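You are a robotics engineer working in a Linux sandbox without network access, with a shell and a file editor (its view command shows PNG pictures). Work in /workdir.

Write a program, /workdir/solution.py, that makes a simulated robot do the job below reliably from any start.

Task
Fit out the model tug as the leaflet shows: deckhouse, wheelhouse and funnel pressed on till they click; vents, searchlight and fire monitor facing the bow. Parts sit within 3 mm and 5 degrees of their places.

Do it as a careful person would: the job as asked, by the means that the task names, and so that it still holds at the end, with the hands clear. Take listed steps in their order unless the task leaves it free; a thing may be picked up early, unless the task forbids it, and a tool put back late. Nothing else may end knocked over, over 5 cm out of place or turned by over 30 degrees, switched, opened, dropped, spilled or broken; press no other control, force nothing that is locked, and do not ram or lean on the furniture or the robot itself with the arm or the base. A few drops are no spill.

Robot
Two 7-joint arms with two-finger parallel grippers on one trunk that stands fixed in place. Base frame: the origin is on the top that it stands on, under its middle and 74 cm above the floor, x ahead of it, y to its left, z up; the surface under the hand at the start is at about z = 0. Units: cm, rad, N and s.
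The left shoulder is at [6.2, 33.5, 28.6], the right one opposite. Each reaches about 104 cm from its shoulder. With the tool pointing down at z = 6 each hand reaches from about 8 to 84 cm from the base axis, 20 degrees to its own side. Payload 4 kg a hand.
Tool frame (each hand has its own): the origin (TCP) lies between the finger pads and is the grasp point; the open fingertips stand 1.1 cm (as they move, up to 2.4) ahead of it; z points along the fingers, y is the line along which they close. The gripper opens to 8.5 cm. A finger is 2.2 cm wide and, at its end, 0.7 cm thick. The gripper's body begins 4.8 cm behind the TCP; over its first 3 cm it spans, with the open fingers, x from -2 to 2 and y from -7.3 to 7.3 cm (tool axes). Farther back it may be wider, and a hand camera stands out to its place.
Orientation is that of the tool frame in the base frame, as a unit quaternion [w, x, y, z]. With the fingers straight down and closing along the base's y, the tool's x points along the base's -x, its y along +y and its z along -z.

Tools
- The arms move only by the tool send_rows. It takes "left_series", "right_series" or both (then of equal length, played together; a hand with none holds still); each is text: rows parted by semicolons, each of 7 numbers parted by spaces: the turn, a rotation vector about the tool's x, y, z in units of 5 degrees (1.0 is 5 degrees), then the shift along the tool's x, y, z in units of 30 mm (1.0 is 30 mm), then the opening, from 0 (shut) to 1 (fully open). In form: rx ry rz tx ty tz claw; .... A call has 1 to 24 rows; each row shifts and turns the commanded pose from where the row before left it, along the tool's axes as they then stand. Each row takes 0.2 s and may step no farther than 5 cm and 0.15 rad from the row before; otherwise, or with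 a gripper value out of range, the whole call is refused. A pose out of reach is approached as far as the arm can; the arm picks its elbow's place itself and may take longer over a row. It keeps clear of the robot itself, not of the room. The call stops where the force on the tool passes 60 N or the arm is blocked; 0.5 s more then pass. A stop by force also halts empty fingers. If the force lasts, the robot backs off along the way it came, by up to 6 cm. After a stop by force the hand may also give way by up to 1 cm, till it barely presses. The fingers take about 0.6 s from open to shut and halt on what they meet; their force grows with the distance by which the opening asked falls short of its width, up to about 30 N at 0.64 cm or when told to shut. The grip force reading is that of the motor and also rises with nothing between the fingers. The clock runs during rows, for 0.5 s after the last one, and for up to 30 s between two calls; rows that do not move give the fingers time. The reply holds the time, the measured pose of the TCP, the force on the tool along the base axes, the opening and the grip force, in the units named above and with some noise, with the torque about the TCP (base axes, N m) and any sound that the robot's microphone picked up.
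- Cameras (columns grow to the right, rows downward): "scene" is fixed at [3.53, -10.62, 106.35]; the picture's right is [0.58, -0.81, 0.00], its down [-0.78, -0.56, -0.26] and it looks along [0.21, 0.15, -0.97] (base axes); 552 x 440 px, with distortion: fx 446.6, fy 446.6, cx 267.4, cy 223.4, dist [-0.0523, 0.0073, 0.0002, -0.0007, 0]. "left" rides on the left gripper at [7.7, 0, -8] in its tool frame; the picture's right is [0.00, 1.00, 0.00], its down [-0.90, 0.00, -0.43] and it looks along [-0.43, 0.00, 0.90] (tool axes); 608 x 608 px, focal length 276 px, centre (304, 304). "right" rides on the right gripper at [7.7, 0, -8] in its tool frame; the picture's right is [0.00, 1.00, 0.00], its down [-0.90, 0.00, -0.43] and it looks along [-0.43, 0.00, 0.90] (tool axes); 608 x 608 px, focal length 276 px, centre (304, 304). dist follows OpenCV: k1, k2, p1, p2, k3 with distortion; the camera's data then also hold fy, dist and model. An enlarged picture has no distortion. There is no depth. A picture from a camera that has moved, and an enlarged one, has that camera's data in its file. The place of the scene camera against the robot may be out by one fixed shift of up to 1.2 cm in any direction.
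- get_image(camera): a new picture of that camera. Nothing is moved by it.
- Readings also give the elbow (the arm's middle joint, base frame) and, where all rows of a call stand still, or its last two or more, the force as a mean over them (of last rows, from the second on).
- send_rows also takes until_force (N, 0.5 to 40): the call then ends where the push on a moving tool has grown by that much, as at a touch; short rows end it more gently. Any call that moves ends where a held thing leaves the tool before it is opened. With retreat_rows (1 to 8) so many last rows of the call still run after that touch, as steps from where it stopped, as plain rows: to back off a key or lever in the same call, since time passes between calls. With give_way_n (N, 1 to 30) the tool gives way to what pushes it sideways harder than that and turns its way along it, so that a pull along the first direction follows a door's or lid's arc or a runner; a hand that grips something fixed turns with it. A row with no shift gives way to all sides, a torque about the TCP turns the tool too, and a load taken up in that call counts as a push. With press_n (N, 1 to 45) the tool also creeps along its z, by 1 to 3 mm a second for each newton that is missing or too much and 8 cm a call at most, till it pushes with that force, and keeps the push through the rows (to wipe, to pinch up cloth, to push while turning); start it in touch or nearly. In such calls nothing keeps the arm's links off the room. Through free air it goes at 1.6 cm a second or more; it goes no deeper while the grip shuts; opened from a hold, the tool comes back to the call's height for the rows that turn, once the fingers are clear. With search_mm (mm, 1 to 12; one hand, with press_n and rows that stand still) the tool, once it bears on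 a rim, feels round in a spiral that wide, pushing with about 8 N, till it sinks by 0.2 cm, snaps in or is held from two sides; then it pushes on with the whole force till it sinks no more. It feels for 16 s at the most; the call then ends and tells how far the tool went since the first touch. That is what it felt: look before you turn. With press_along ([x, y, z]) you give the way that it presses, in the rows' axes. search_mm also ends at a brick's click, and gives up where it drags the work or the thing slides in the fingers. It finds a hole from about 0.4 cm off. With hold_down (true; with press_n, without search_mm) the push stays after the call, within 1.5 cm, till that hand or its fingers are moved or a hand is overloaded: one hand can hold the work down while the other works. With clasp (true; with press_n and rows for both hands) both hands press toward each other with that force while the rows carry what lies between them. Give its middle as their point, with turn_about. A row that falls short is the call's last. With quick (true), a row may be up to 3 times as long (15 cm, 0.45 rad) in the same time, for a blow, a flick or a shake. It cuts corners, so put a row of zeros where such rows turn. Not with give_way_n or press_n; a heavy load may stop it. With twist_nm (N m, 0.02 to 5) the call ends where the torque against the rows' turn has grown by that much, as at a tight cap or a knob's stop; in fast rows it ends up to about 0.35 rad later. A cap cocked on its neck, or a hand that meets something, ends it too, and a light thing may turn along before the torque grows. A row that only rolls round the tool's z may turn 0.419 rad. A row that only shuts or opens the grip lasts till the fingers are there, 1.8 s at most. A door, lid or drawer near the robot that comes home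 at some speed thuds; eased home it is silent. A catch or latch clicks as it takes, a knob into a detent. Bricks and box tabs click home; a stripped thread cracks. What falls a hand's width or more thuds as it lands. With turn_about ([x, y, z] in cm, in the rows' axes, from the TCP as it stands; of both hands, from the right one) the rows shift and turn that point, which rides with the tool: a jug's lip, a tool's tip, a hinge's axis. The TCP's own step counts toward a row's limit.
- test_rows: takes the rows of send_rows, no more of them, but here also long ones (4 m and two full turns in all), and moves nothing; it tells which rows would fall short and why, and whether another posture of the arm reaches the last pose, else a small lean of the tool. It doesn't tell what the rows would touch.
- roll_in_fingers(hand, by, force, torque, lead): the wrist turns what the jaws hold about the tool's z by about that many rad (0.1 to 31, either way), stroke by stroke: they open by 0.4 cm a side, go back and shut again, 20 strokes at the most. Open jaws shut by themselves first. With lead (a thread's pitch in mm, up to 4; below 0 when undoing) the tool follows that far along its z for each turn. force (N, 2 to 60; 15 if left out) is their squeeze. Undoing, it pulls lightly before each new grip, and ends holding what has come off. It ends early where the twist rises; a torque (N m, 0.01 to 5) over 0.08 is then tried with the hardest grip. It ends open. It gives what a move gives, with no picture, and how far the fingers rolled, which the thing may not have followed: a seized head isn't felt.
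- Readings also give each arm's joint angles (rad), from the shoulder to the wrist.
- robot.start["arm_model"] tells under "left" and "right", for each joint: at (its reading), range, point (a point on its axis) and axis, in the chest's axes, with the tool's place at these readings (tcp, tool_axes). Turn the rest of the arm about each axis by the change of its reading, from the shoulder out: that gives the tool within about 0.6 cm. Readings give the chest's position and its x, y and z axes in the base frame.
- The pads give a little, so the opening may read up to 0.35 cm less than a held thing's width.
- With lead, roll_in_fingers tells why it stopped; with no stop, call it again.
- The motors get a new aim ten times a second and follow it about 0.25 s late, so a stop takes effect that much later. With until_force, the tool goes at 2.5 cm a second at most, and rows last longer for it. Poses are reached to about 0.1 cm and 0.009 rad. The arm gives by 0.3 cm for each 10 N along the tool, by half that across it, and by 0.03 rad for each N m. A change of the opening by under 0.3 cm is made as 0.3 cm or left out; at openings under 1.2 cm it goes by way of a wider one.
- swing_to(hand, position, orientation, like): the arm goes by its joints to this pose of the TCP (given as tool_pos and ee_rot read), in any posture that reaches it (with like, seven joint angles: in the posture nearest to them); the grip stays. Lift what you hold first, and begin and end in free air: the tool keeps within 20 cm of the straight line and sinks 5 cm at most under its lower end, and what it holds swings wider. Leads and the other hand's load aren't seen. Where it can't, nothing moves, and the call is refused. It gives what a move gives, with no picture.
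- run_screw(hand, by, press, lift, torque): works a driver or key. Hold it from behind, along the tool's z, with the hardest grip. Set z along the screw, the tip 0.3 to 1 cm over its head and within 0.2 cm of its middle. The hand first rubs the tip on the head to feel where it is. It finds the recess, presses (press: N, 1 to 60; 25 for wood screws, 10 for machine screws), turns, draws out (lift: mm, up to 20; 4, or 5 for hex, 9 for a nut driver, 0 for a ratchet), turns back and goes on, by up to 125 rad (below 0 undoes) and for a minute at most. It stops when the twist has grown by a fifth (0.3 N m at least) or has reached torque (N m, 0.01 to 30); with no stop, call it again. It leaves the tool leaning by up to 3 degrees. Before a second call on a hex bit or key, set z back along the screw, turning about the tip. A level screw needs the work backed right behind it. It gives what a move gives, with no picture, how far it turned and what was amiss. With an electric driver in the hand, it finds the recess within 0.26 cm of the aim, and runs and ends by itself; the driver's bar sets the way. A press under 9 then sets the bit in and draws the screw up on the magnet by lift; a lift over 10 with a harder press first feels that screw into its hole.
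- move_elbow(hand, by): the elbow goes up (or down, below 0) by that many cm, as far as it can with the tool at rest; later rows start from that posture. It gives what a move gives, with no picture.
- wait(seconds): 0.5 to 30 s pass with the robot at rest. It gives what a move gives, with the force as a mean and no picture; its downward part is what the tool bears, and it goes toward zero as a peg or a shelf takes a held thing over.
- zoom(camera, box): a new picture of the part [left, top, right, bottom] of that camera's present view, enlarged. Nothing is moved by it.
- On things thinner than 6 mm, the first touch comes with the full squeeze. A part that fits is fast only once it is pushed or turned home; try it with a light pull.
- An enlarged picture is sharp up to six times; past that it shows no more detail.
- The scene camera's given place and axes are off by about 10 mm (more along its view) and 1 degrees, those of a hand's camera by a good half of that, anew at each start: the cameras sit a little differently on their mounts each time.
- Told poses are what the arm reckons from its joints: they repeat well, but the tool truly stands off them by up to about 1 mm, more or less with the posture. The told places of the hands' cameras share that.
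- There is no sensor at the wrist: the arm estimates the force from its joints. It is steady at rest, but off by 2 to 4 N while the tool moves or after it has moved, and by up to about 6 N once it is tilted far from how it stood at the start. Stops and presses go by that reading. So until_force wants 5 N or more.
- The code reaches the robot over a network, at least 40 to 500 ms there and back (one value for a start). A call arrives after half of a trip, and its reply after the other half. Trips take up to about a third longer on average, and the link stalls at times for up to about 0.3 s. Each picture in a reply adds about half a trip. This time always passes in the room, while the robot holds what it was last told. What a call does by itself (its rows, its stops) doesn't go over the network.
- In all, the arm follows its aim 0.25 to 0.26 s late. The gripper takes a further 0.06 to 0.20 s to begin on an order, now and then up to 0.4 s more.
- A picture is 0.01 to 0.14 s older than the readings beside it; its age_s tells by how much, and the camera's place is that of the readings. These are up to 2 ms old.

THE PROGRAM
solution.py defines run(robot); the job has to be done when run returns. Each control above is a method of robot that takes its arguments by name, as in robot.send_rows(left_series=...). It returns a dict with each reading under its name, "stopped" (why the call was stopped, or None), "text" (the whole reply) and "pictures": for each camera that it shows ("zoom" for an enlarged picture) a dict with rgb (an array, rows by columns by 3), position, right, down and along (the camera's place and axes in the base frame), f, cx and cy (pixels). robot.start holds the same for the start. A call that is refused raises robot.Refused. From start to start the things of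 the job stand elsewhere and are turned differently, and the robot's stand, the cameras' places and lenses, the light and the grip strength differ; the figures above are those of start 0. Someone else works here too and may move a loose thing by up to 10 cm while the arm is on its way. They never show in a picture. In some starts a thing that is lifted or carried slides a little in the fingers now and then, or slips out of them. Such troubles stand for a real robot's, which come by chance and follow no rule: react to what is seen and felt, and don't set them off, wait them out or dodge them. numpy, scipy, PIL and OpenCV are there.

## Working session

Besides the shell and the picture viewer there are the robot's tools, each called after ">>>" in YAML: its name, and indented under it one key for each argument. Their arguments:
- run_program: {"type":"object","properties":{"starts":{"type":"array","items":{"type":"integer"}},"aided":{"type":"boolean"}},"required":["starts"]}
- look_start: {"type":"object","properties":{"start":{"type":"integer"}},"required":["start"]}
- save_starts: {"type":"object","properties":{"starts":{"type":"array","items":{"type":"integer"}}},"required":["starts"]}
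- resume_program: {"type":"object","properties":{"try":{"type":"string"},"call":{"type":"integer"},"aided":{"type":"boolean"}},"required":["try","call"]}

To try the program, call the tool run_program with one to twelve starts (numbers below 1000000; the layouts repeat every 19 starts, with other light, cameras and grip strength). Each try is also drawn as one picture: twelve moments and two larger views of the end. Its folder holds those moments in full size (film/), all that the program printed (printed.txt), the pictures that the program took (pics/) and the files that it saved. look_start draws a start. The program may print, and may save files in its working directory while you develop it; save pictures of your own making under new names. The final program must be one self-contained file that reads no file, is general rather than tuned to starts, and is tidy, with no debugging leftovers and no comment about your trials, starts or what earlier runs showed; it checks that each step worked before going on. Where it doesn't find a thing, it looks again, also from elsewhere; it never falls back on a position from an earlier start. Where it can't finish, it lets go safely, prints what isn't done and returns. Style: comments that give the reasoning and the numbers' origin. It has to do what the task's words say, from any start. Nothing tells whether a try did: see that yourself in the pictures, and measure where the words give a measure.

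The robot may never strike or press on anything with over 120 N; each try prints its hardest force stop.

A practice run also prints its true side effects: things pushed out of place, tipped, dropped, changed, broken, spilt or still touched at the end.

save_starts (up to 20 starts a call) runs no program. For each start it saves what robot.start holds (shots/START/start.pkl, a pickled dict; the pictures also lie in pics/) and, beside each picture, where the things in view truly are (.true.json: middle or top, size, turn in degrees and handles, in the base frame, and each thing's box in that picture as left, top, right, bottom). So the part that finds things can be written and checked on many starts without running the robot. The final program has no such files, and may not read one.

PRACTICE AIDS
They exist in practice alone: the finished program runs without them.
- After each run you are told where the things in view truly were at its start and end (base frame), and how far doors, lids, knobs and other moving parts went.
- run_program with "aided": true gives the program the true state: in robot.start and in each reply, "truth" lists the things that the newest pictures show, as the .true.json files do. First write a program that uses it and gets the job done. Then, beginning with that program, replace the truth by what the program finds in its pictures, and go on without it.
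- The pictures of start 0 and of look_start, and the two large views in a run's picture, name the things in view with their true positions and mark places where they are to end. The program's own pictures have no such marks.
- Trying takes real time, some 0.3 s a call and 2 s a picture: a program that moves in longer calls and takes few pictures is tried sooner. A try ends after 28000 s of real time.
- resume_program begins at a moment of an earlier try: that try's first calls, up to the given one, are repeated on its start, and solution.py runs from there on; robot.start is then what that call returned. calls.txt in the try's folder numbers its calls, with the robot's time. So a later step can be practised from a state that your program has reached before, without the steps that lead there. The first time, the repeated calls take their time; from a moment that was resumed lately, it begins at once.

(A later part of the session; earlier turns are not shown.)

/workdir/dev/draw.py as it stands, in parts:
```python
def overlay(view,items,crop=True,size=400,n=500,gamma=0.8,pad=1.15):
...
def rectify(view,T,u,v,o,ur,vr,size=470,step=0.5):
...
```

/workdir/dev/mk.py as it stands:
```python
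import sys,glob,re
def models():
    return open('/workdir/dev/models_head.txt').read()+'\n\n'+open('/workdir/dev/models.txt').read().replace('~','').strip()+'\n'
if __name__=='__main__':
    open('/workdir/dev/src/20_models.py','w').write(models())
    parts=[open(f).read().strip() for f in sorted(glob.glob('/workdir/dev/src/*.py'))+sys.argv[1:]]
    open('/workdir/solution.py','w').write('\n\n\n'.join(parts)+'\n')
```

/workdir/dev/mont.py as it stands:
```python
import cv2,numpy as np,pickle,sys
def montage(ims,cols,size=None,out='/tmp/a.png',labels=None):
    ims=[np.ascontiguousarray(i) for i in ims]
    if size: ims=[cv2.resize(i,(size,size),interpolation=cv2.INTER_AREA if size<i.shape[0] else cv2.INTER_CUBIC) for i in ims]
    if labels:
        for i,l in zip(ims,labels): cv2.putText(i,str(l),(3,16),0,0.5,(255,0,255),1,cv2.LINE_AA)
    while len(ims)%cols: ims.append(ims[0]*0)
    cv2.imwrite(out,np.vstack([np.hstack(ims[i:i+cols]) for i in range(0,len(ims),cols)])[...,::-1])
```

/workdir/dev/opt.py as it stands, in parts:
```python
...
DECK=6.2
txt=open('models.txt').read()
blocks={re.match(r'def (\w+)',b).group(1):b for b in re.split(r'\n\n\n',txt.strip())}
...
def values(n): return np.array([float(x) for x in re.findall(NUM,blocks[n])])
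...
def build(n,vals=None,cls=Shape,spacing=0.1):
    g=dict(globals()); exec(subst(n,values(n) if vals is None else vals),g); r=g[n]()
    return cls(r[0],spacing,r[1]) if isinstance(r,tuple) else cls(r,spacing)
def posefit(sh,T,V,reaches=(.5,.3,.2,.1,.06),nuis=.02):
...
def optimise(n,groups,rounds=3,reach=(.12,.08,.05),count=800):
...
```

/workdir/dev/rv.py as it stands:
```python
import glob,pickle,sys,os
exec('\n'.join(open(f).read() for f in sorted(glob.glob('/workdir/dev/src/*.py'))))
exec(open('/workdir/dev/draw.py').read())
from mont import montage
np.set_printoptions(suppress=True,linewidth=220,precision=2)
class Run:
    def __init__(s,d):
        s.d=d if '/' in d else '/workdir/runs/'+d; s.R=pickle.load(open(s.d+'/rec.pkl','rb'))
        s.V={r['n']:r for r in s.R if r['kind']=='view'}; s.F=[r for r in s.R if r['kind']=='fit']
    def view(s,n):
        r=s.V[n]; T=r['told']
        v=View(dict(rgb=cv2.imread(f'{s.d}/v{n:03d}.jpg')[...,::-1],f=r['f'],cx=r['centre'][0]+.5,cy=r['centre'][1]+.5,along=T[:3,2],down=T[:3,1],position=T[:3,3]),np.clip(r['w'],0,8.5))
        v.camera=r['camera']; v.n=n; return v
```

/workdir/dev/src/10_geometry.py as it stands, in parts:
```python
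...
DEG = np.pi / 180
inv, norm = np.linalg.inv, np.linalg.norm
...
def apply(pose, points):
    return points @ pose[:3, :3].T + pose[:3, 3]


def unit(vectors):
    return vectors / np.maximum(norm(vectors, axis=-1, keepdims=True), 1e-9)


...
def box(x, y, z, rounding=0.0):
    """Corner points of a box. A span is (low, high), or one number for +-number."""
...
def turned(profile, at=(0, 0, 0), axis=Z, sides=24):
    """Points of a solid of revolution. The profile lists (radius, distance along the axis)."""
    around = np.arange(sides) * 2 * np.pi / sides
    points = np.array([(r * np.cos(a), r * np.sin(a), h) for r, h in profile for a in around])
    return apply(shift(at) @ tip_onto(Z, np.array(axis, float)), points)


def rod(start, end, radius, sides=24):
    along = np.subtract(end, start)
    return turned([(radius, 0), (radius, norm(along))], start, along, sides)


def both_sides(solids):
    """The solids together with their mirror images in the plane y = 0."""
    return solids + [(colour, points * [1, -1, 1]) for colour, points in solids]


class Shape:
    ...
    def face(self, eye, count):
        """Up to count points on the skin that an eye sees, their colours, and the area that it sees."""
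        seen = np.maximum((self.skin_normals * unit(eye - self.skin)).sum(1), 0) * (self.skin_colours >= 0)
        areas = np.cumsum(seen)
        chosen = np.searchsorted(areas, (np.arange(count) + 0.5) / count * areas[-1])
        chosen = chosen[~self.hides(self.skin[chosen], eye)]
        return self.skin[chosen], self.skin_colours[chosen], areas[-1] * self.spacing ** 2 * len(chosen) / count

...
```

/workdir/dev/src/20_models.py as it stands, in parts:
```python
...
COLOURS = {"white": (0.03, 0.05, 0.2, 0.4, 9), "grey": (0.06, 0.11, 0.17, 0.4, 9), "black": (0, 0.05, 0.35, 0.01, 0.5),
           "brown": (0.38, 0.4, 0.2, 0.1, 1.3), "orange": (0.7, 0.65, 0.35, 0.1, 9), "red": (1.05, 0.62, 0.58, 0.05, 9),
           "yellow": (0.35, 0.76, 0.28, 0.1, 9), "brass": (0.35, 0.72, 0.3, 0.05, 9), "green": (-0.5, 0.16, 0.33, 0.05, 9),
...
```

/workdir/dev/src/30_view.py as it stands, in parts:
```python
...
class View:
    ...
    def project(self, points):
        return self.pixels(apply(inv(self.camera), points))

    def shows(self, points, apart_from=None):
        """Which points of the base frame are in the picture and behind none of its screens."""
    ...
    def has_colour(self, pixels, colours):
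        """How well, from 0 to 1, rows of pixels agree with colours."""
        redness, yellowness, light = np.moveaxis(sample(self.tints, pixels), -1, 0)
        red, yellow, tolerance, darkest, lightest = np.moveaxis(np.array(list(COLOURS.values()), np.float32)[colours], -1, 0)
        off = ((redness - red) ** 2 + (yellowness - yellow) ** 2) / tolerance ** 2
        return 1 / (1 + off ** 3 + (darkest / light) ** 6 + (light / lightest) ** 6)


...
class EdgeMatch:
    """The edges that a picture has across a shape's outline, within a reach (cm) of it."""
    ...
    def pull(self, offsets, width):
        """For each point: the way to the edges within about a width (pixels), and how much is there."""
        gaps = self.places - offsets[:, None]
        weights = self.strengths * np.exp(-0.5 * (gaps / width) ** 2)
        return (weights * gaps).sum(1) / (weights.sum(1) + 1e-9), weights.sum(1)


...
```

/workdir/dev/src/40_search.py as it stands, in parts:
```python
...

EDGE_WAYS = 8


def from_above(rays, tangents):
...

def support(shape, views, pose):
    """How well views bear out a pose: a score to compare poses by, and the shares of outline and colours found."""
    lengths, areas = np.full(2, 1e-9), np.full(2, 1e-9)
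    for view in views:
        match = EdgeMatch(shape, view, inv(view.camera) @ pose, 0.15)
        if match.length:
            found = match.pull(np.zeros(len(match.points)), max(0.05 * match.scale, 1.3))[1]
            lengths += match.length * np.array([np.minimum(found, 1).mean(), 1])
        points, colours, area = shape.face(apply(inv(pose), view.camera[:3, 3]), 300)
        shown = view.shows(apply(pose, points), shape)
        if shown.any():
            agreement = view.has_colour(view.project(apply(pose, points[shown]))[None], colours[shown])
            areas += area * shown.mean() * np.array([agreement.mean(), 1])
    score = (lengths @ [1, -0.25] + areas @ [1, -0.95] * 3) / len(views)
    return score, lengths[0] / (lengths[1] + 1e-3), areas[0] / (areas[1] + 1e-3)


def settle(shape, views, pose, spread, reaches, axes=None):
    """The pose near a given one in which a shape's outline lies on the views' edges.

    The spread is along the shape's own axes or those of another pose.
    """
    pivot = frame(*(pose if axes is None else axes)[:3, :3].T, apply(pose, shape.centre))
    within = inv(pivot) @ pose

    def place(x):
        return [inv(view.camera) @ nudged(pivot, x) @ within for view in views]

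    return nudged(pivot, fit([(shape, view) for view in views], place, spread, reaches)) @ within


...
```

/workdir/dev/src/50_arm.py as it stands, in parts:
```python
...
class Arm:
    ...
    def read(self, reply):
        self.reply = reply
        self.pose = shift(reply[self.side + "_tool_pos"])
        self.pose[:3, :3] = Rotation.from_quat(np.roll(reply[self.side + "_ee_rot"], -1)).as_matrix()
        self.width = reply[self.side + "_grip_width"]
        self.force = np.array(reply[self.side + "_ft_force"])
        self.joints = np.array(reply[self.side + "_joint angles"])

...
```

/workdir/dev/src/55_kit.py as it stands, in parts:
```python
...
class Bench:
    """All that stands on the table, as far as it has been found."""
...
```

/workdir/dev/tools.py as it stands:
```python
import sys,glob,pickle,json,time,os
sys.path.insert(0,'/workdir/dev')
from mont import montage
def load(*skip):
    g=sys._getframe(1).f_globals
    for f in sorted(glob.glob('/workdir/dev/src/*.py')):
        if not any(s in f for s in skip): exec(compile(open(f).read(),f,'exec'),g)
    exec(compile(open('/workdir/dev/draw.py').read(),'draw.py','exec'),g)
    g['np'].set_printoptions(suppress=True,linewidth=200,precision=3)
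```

View /tmp/a.png

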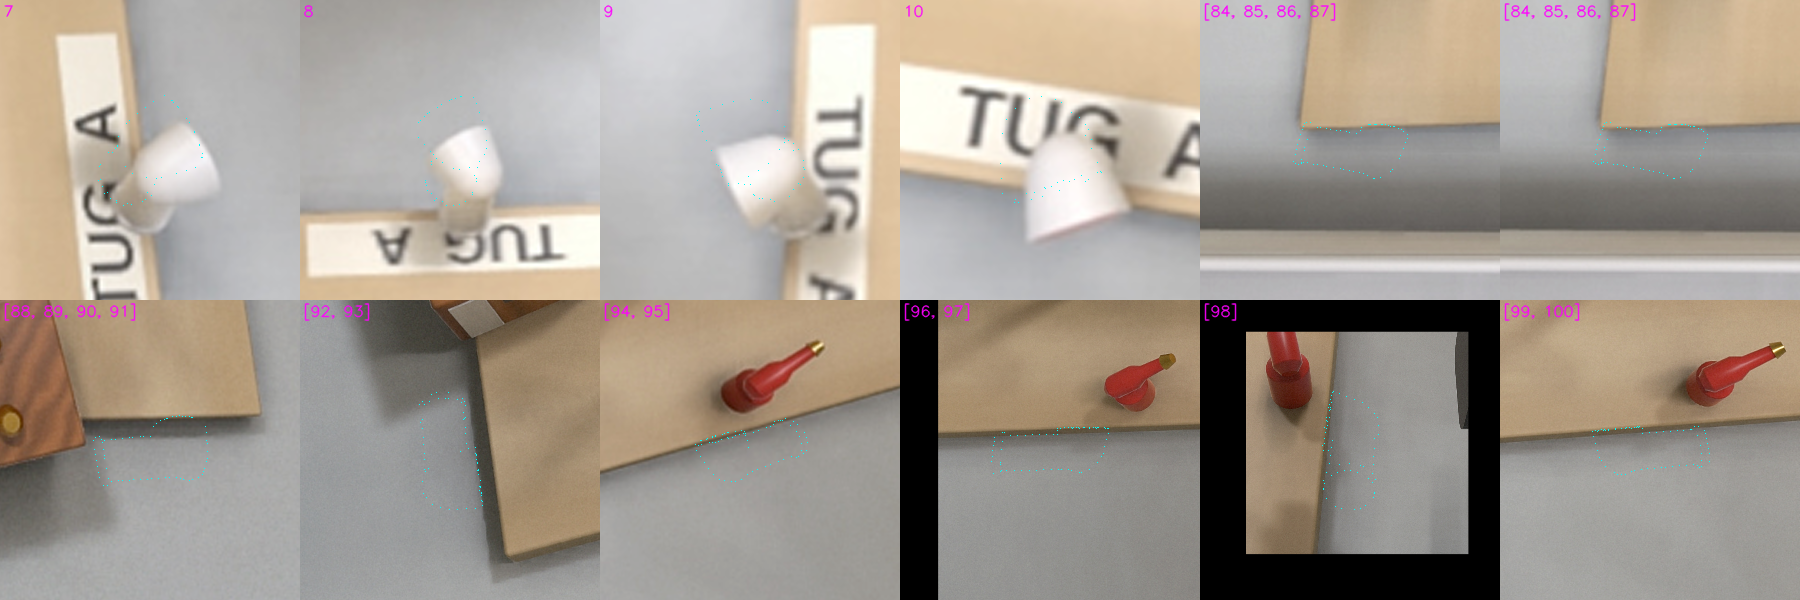

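```bash
cd /workdir/dev; python3 - <<'E'
import re
s=open('src/40_search.py').read()
a=s.index('def support('); b=s.index('def settle(')
s=s[:a]+'''def support(shape, views, pose):
    """How well views bear out a pose: a score to compare poses by, and the shares of outline and colours found.

    Any straight edge suits one side of a part, so the outline's best side in each view is left out.
    """
    lengths, areas = np.full(2, 1e-9), np.full(2, 1e-9)
    for view in views:
        match = EdgeMatch(shape, view, inv(view.camera) @ pose, 0.15)
        if match.length:
            found = np.minimum(match.pull(np.zeros(len(match.points)), max(0.05 * match.scale, 1.3))[1], 1)
            outward = match.normals * np.sign(((match.origins - match.origins.mean(0)) * match.normals).sum(1, keepdims=True))
            sides = outward @ outward.T > np.cos(25 * DEG)
            rest = ~sides[(sides @ found).argmax()]
            lengths += match.length * np.array([(found * rest).mean(), rest.mean()])
        points, colours, area = shape.face(apply(inv(pose), view.camera[:3, 3]), 300)
        shown = view.shows(apply(pose, points), shape)
        if shown.any():
            agreement = view.has_colour(view.project(apply(pose, points[shown]))[None], colours[shown])
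            areas += area * shown.mean() * np.array([agreement.mean(), 1])
    score = (lengths @ [1, -0.2] + areas @ [1, -0.95] * 2) / len(views)
    return Evidence(score, lengths[0] / (lengths[1] + 1e-3), areas[0] / (areas[1] + 1e-3))


'''+s[b:]
s=s.replace("EDGE_WAYS = 8\n","EDGE_WAYS = 8\nEvidence = namedtuple(\"Evidence\", \"score outline colours\")\n")
open('src/40_search.py','w').write(s)
s=open('models_head.txt').read().replace('"brown": (0.38, 0.4, 0.2, 0.1, 1.3)','"brown": (0.5, 0.5, 0.28, 0.1, 1.3)')
open('models_head.txt','w').write(s)
E
python3 mk.py; cat s1.py; grep -n -A6 "def funnel\|def searchlight\|def vent\|def winch" models.txt | cut -c1-170; cat > t1.py <<'E'
from rv import *
B=Bench(); S={t.name:t.shape for t in B.parts}
ims=[];lab=[]
def get(d,name,by,i=-1):
    r=Run(d); f=[f for f in r.F if f['name']==name and f['by']==by][i]; return r.view(f['views'][0]),f['pose']
v,T=get('011_start13','searchlight','pick'); e=apply(inv(T),v.camera[:3,3]); w=unit(np.cross(e-(0,0,1.8),X)); w*=np.sign(w[2]); ims.append(rectify(v,T,X,w,(0,0,1.8),(-1,1),(-1,1),560,.1))
v,T=get('011_start9','port vent','pick'); e=apply(inv(T),v.camera[:3,3]); w=unit(np.cross(e-(0,0,2.4),X)); w*=np.sign(w[2]); ims.append(rectify(v,T,X,w,(0,0,2.43),(-1,1),(-1,1),560,.1))
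v,T=get('011_start13','funnel','pick'); ims.append(rectify(v,T,X,Y,(0,0,4.6),(-1.6,1.6),(-1.6,1.6),560,.2))
r=Run('011_start13')
for n,name in ((142,'funnel'),(142,'searchlight'),(54,'winch')):
    v=r.view(n); ims.append(overlay(v,[(S[name],r.V[n]['things'][name])],size=560,n=0 if name=='searchlight' else 200,pad=1.6 if name=='searchlight' else 1.1))
montage(ims,3)
E
python3 t1.py
```

```text
from sv import *
C=pickle.load(open('cal19.pkl','rb')); F=pickle.load(open('furn.pkl','rb'))
SH={n:Shape(globals()[n]()) for n in N}
order={'left':'deckhouse winch funnel lifeboat flagstaff vent vent'.split(),'right':'wheelhouse windlass monitor mast roof searchlight'.split()}
for k in map(int,sys.argv[1:]):
    D=data(k); t0=time.time(); line=f'{k}: '; out=[]
    for side,sg in (('left',1),('right',-1)):
        V=views(D,side,('survey',),C[k,side][0])
        for v,c in zip(V,pickle.load(open('cams.pkl','rb'))[k,side]): v.camera=c
        things=[(H,C[k,side][1]),(LF,F[k,side,'leaf']),(BK,F[k,'left','basket']),(TR,np.eye(4)),(Shape(label(),spacing=.3),F[k,side,'board'])]
        for n in order[side]:
            sh=SH[n]
            for v in V: v.stage(things)
            spots=likely_spots(sh,V,np.array([32,27.*sg,1.8]),24,7)
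            P=search(sh,V,spots,[(BD[side],F[k,side,'board'],BOARD)],6)
            P=[settle(sh,V,p,[.2,.2,.2,.1,.1,.1],[.3,.2]) for p in P]
            sup=[support(sh,V,p) for p in P]; j=np.argmax([s[0] for s in sup]); p=P[j]
            c=apply(p,sh.centre); t=min(tr(D,N[n]),key=lambda t:norm(c-t['centre']))
            ds=[norm((s-t['centre'])[:2])/sh.radius for s in spots]; i=np.argmax(np.array(ds)<.9)
            sym=2 if n in 'windlass winch lifeboat mast' else 1
            dy=0 if n=='funnel' else round(wrapped(sym*(np.arctan2(p[1,0],p[0,0])-t['yaw']*DEG))/DEG/sym); dt=round(angle(p[:3,2],Z)/DEG)-t['tilt']
            if i>2 or min(sup[j][1:])<.42 or norm(c-t['centre'])>.5 or abs(dt)>10 or abs(dy)>15: line+=f'{n[:4]}{i}:{sup[j][1]*100:.0f}/{sup[j][2]*100:.0f} '
            if norm(c-t['centre'])>.5 or abs(dt)>10 or abs(dy)>15: line+=f"[{(c-t['centre']).round(1)} t{t['tilt']}{dt:+} y{dy} d{min(ds):.1f}] "
            things=things+[(sh if n!='vent' else Shape(vent()),p)]; out.append((n,side,p))
    pickle.dump(out,open(f'/workdir/data/found{k}.pkl','wb'))
    print(line,f'{time.time()-t0:.0f}s',flush=True)
24:def winch():
25-    side = [("blue", rod((0, ~1.09, ~1.9), (0, ~1.3, ~1.87), ~0.9)),
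26-            ("blue", box(~0.51, (~1.38, ~1.72), (0.9, ~2.11), ~0.16))]
27-    return [("blue", box(~1.28, ~1.78, (0, ~0.97))), ("rope", rod((0, -1.2, 1.9), (0, 1.2, 1.9), ~0.7)),
28-            ("blue", rod((0, -1.62, 1.9), (0, 1.62, 1.9), ~0.19, 12))] + both_sides(side)
29-
30-
--
49:def vent():
50-    cowl = [(~0.1, ~-0.6), (~0.4, ~-0.46), (~0.6, ~-0.11), (~0.74, ~0.68)]
51-    mouth = {"at": (0, 0, ~2.43), "axis": X}
52-    return [("white", turned([(~0.56, 0), (~0.58, ~0.23)])), ("white", turned([(~0.49, 0.05), (~0.51, 2.45)])),
53-            ("white", turned(cowl, **mouth)), ("red", turned([(0.64, 0.6), (~0.68, 0.7)], **mouth))]
54-
55-
56:def funnel():
57-    return [("yellow", turned([(~1.37, 0), (~1.33, 0.14), (1.2, ~0.45)])), ("yellow", turned([(~1.29, 0.05), (~1.28, ~2.6)])),
58-            ("blue", turned([(1.29, 2.6), (~1.27, ~3.41)])), ("black", turned([(1.29, 3.42), (~1.34, ~4.51)]))]
59-
60-
61-def wheelhouse():
62-    side = [("white", box((~-1.62, ~-0.75), (1.8, ~1.94), (~0.11, ~2.14))),
--
83:def searchlight():
84-    drum = {"at": (0, 0, ~1.81), "axis": X}
85-    return [("brass", turned([(~0.55, 0), (~0.54, ~1), (0.19, ~1.11)])), ("brass", rod((0, 0, 1), (0, 0, 1.4), ~0.25, 12)),
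86-            ("brass", turned([(~0.29, ~-0.65), (~0.6, ~-0.39), (~0.6, ~0.65)], **drum)),
87-            ("white", turned([(0.5, 0.55), (~0.58, 0.645)], **drum))]
88-
89-
```

View /tmp/a.png

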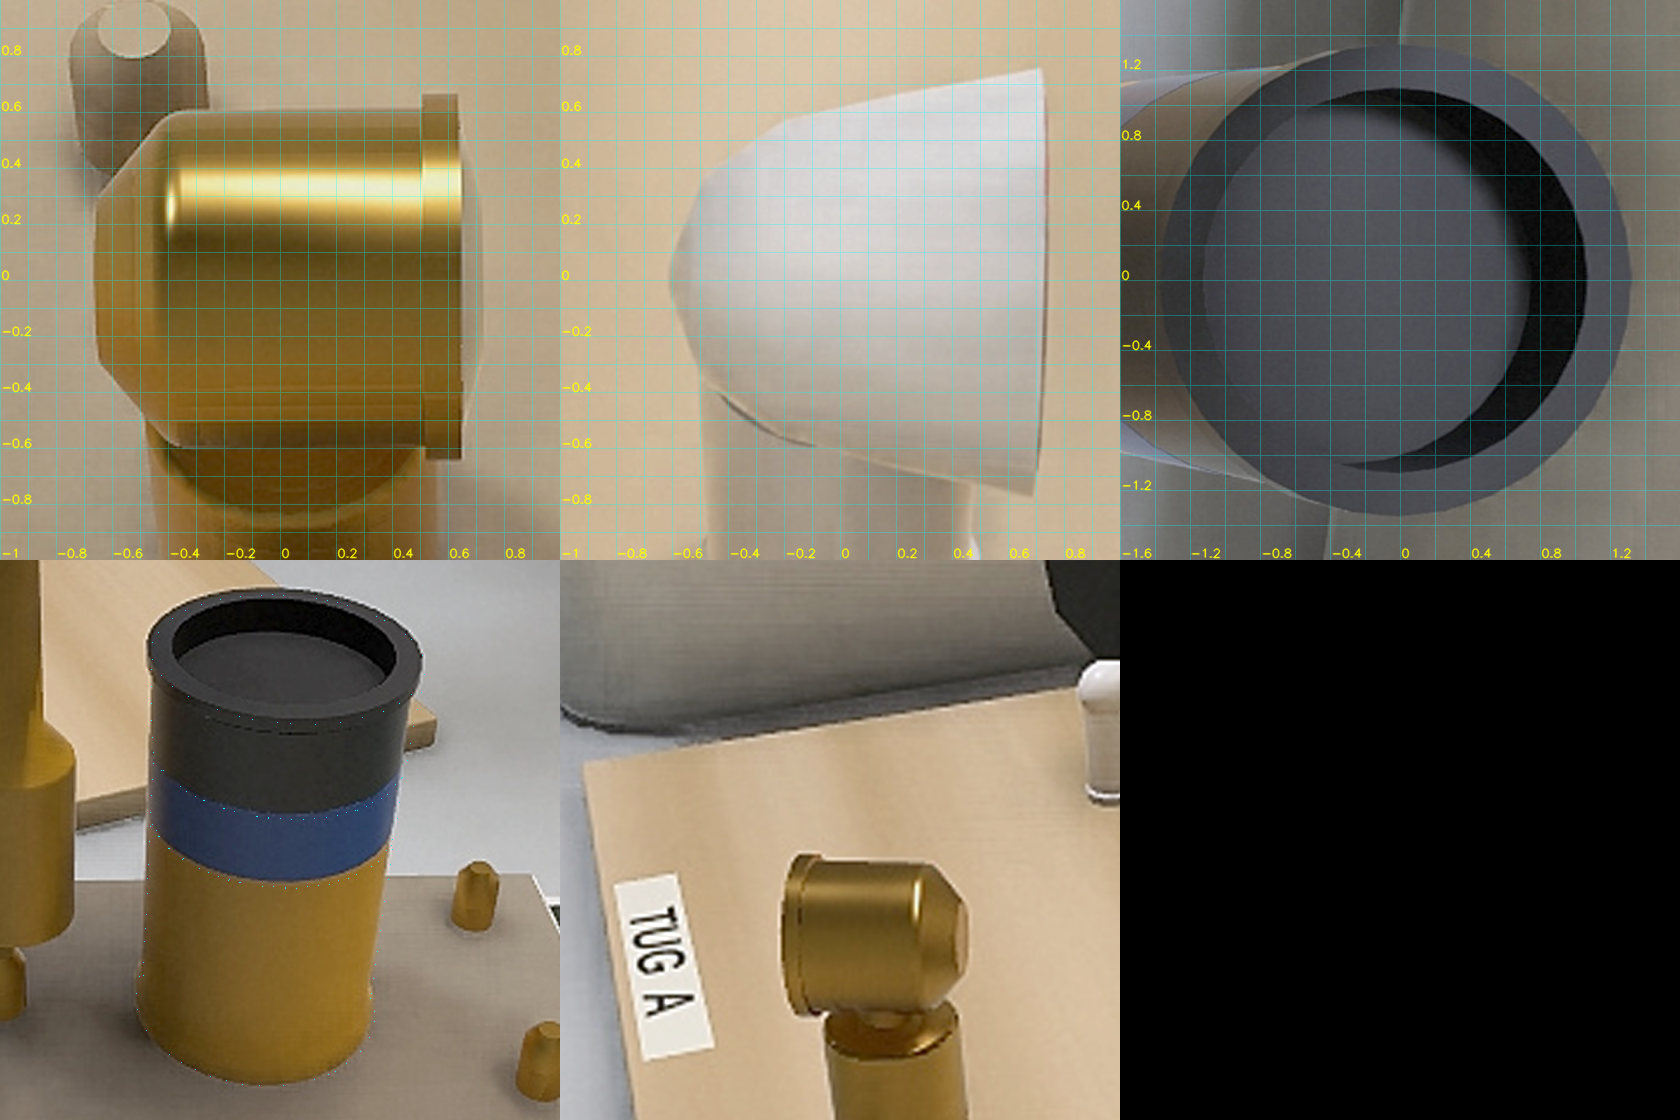

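```bash
cd /workdir/dev; python3 - <<'E'
import json,glob
for t in json.load(open(glob.glob('/workdir/shots/9/pics/*scene*.true.json')[0]))['things']: print(t['name'],t['size'],end='; ')
s=open('models.txt').read()
import re
def rep(name,new):
    global s
    a=s.index(f'def {name}('); b=s.index('\n\n\n',a); s=s[:a]+new.strip()+s[b:]
rep('vent','''
def vent():
    cowl = [(0.05, ~-0.6), (~0.35, ~-0.48), (~0.57, ~-0.2), (~0.67, 0.27), (~0.75, ~0.7)]
    mouth = {"at": (0, 0, ~2.44), "axis": X}
    return [("white", rod((0, 0, 0), (0, 0, ~0.21), ~0.58)), ("white", rod((0, 0, 0.05), (0, 0, 2.45), ~0.5)),
            ("white", turned(cowl, **mouth)), ("red", turned([(0.69, 0.6), (0.72, 0.71)], **mouth))]
''')
rep('funnel','''
def funnel():
    bands = [("yellow", 0, ~0.15, ~1.37), ("yellow", 0.05, ~2.6, ~1.3), ("blue", 2.6, ~3.4, ~1.3),
             ("black", 3.4, 4.4, ~1.3), ("black", ~4.3, ~4.52, ~1.37)]
    return [(colour, rod(low * Z, high * Z, radius)) for colour, low, high, radius in bands]
''')
rep('searchlight','''
def searchlight():
    drum = {"at": (0, 0, ~1.8), "axis": X}
    return [("brass", turned([(~0.55, 0), (~0.55, ~1), (0.19, ~1.11)])), ("brass", rod((0, 0, 1), (0, 0, 1.4), ~0.25, 12)),
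            ("brass", turned([(~0.3, ~-0.65), (~0.6, ~-0.4), (0.6, 0.6)], **drum)),
            ("brass", turned([(~0.65, ~0.52), (~0.65, ~0.65)], **drum)),
            ("white", turned([(0.55, 0.6), (0.55, 0.655), (0.3, 0.71), (0.05, ~0.73)], **drum))]
''')
rep('winch','''
def winch():
    side = [("blue", turned([(~0.9, ~1.1), (~0.9, ~1.3)], (0, 0, ~1.9), Y)),
            ("blue", box(~0.5, (~1.33, ~1.62), (0.7, ~2.1), 0.12))]
    return [("blue", box(~1.29, ~1.79, (0, ~0.98))), ("rope", rod((0, -1.2, 1.9), (0, 1.2, 1.9), ~0.7)),
            ("blue", turned([(~0.2, ~-1.66), (~0.2, ~1.66)], (0, 0, 1.9), Y, 12))] + both_sides(side)
''')
open('models.txt','w').write(s)
o=open('opt.py').read()
o=o[o.index('txt=open'):]
o="from rv import *\nimport re\nfrom scipy.spatial import cKDTree\n"+o.replace("cls(r[0],spacing,r[1]) if isinstance(r,tuple) else cls(r,spacing)","cls(*r,spacing=spacing) if isinstance(r,tuple) else cls(r,spacing=spacing)")
open('opt.py','w').write(o)
E
cat > opt2.py <<'E'
from opt import *
FN={'port vent':'vent','starboard vent':'vent','fire monitor':'monitor'}
def groups_of(n,runs,most=5):
    G=[]
    for d in runs:
        r=Run(d); last=None; seen=set()
        for f in r.F:
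            if FN.get(f['name'],f['name'])!=n: continue
            if f['by']=='find_part': last=f
            if f['by']=='pick' and f['ev'][1]>.6 and f['name'] not in seen and f['pose'][2,2]>.9999:
                seen.add(f['name']); G.append([f['pose'],[r.view(i) for i in last['views']+f['views']]])
    return G[:most]
if __name__=='__main__':
    ims=[]
    for n in sys.argv[2:]:
        G=groups_of(n,sorted(glob.glob('/workdir/runs/'+sys.argv[1])),8); v=optimise(n,G); print(len(G),values(n),'\n ',v); pickle.dump(v,open(f'/tmp/{n}.pkl','wb'))
E
OMP_NUM_THREADS=1 python3 opt2.py '011*' vent funnel searchlight winch | grep -v "[01] rms"
```

```text
tug hull on its plinth [30.0, 10.0, 7.6]; wheelhouse roof [4.4, 4.4, 1.8]; brass searchlight [1.3, 1.2, 2.4]; red fire monitor [2.2, 1.1, 2.5]; yellow mast [1.3, 4.2, 10.0]; cowl vent [1.3, 1.5, 3.2]; cowl vent [1.3, 1.5, 3.2]; green anchor windlass [2.0, 3.0, 2.0]; blue towing winch [2.6, 3.6, 2.8]; orange lifeboat [2.0, 5.0, 2.1]; flagstaff [2.5, 1.1, 5.4]; white deckhouse [12.0, 4.8, 3.2]; brown wheelhouse [3.8, 3.8, 3.0]; yellow funnel [2.8, 2.8, 4.6]; wheelhouse board [20.0, 22.0, 1.6]; tug leaflet [42.0, 19.3, 26.5]; vent 2 rms 0.0127 maxchange 0.103
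3 [-0.6   0.35 -0.48  0.57 -0.2   0.67  0.75  0.7   2.44  0.21  0.58  0.5 ] 
  [-0.6   0.36 -0.47  0.56 -0.21  0.68  0.75  0.71  2.36  0.11  0.57  0.52]
funnel 2 rms 0.0147 maxchange 0.236
2 [0.15 1.37 2.6  1.3  3.4  1.3  1.3  4.3  4.52 1.37] 
  [-0.02  1.37  2.65  1.3   3.43  1.29  1.28  4.54  4.54  1.35]
searchlight 2 rms 0.0122 maxchange 0.057
2 [ 1.8   0.55  0.55  1.    1.11  0.25  0.3  -0.65  0.6  -0.4   0.65  0.52  0.65  0.65  0.73] 
  [ 1.83  0.54  0.53  1.03  1.11  0.25  0.28 -0.63  0.59 -0.39  0.66  0.52  0.59  0.65  0.73]
winch 2 rms 0.0175 maxchange 0.091
2 [ 0.9   1.1   0.9   1.3   1.9   0.5   1.33  1.62  2.1   1.29  1.79  0.98  0.7   0.2  -1.66  0.2   1.66] 
  [ 0.81  1.11  0.92  1.36  1.86  0.52  1.37  1.69  2.06  1.28  1.79  0.98  0.71  0.16 -1.69  0.13  1.66]
```

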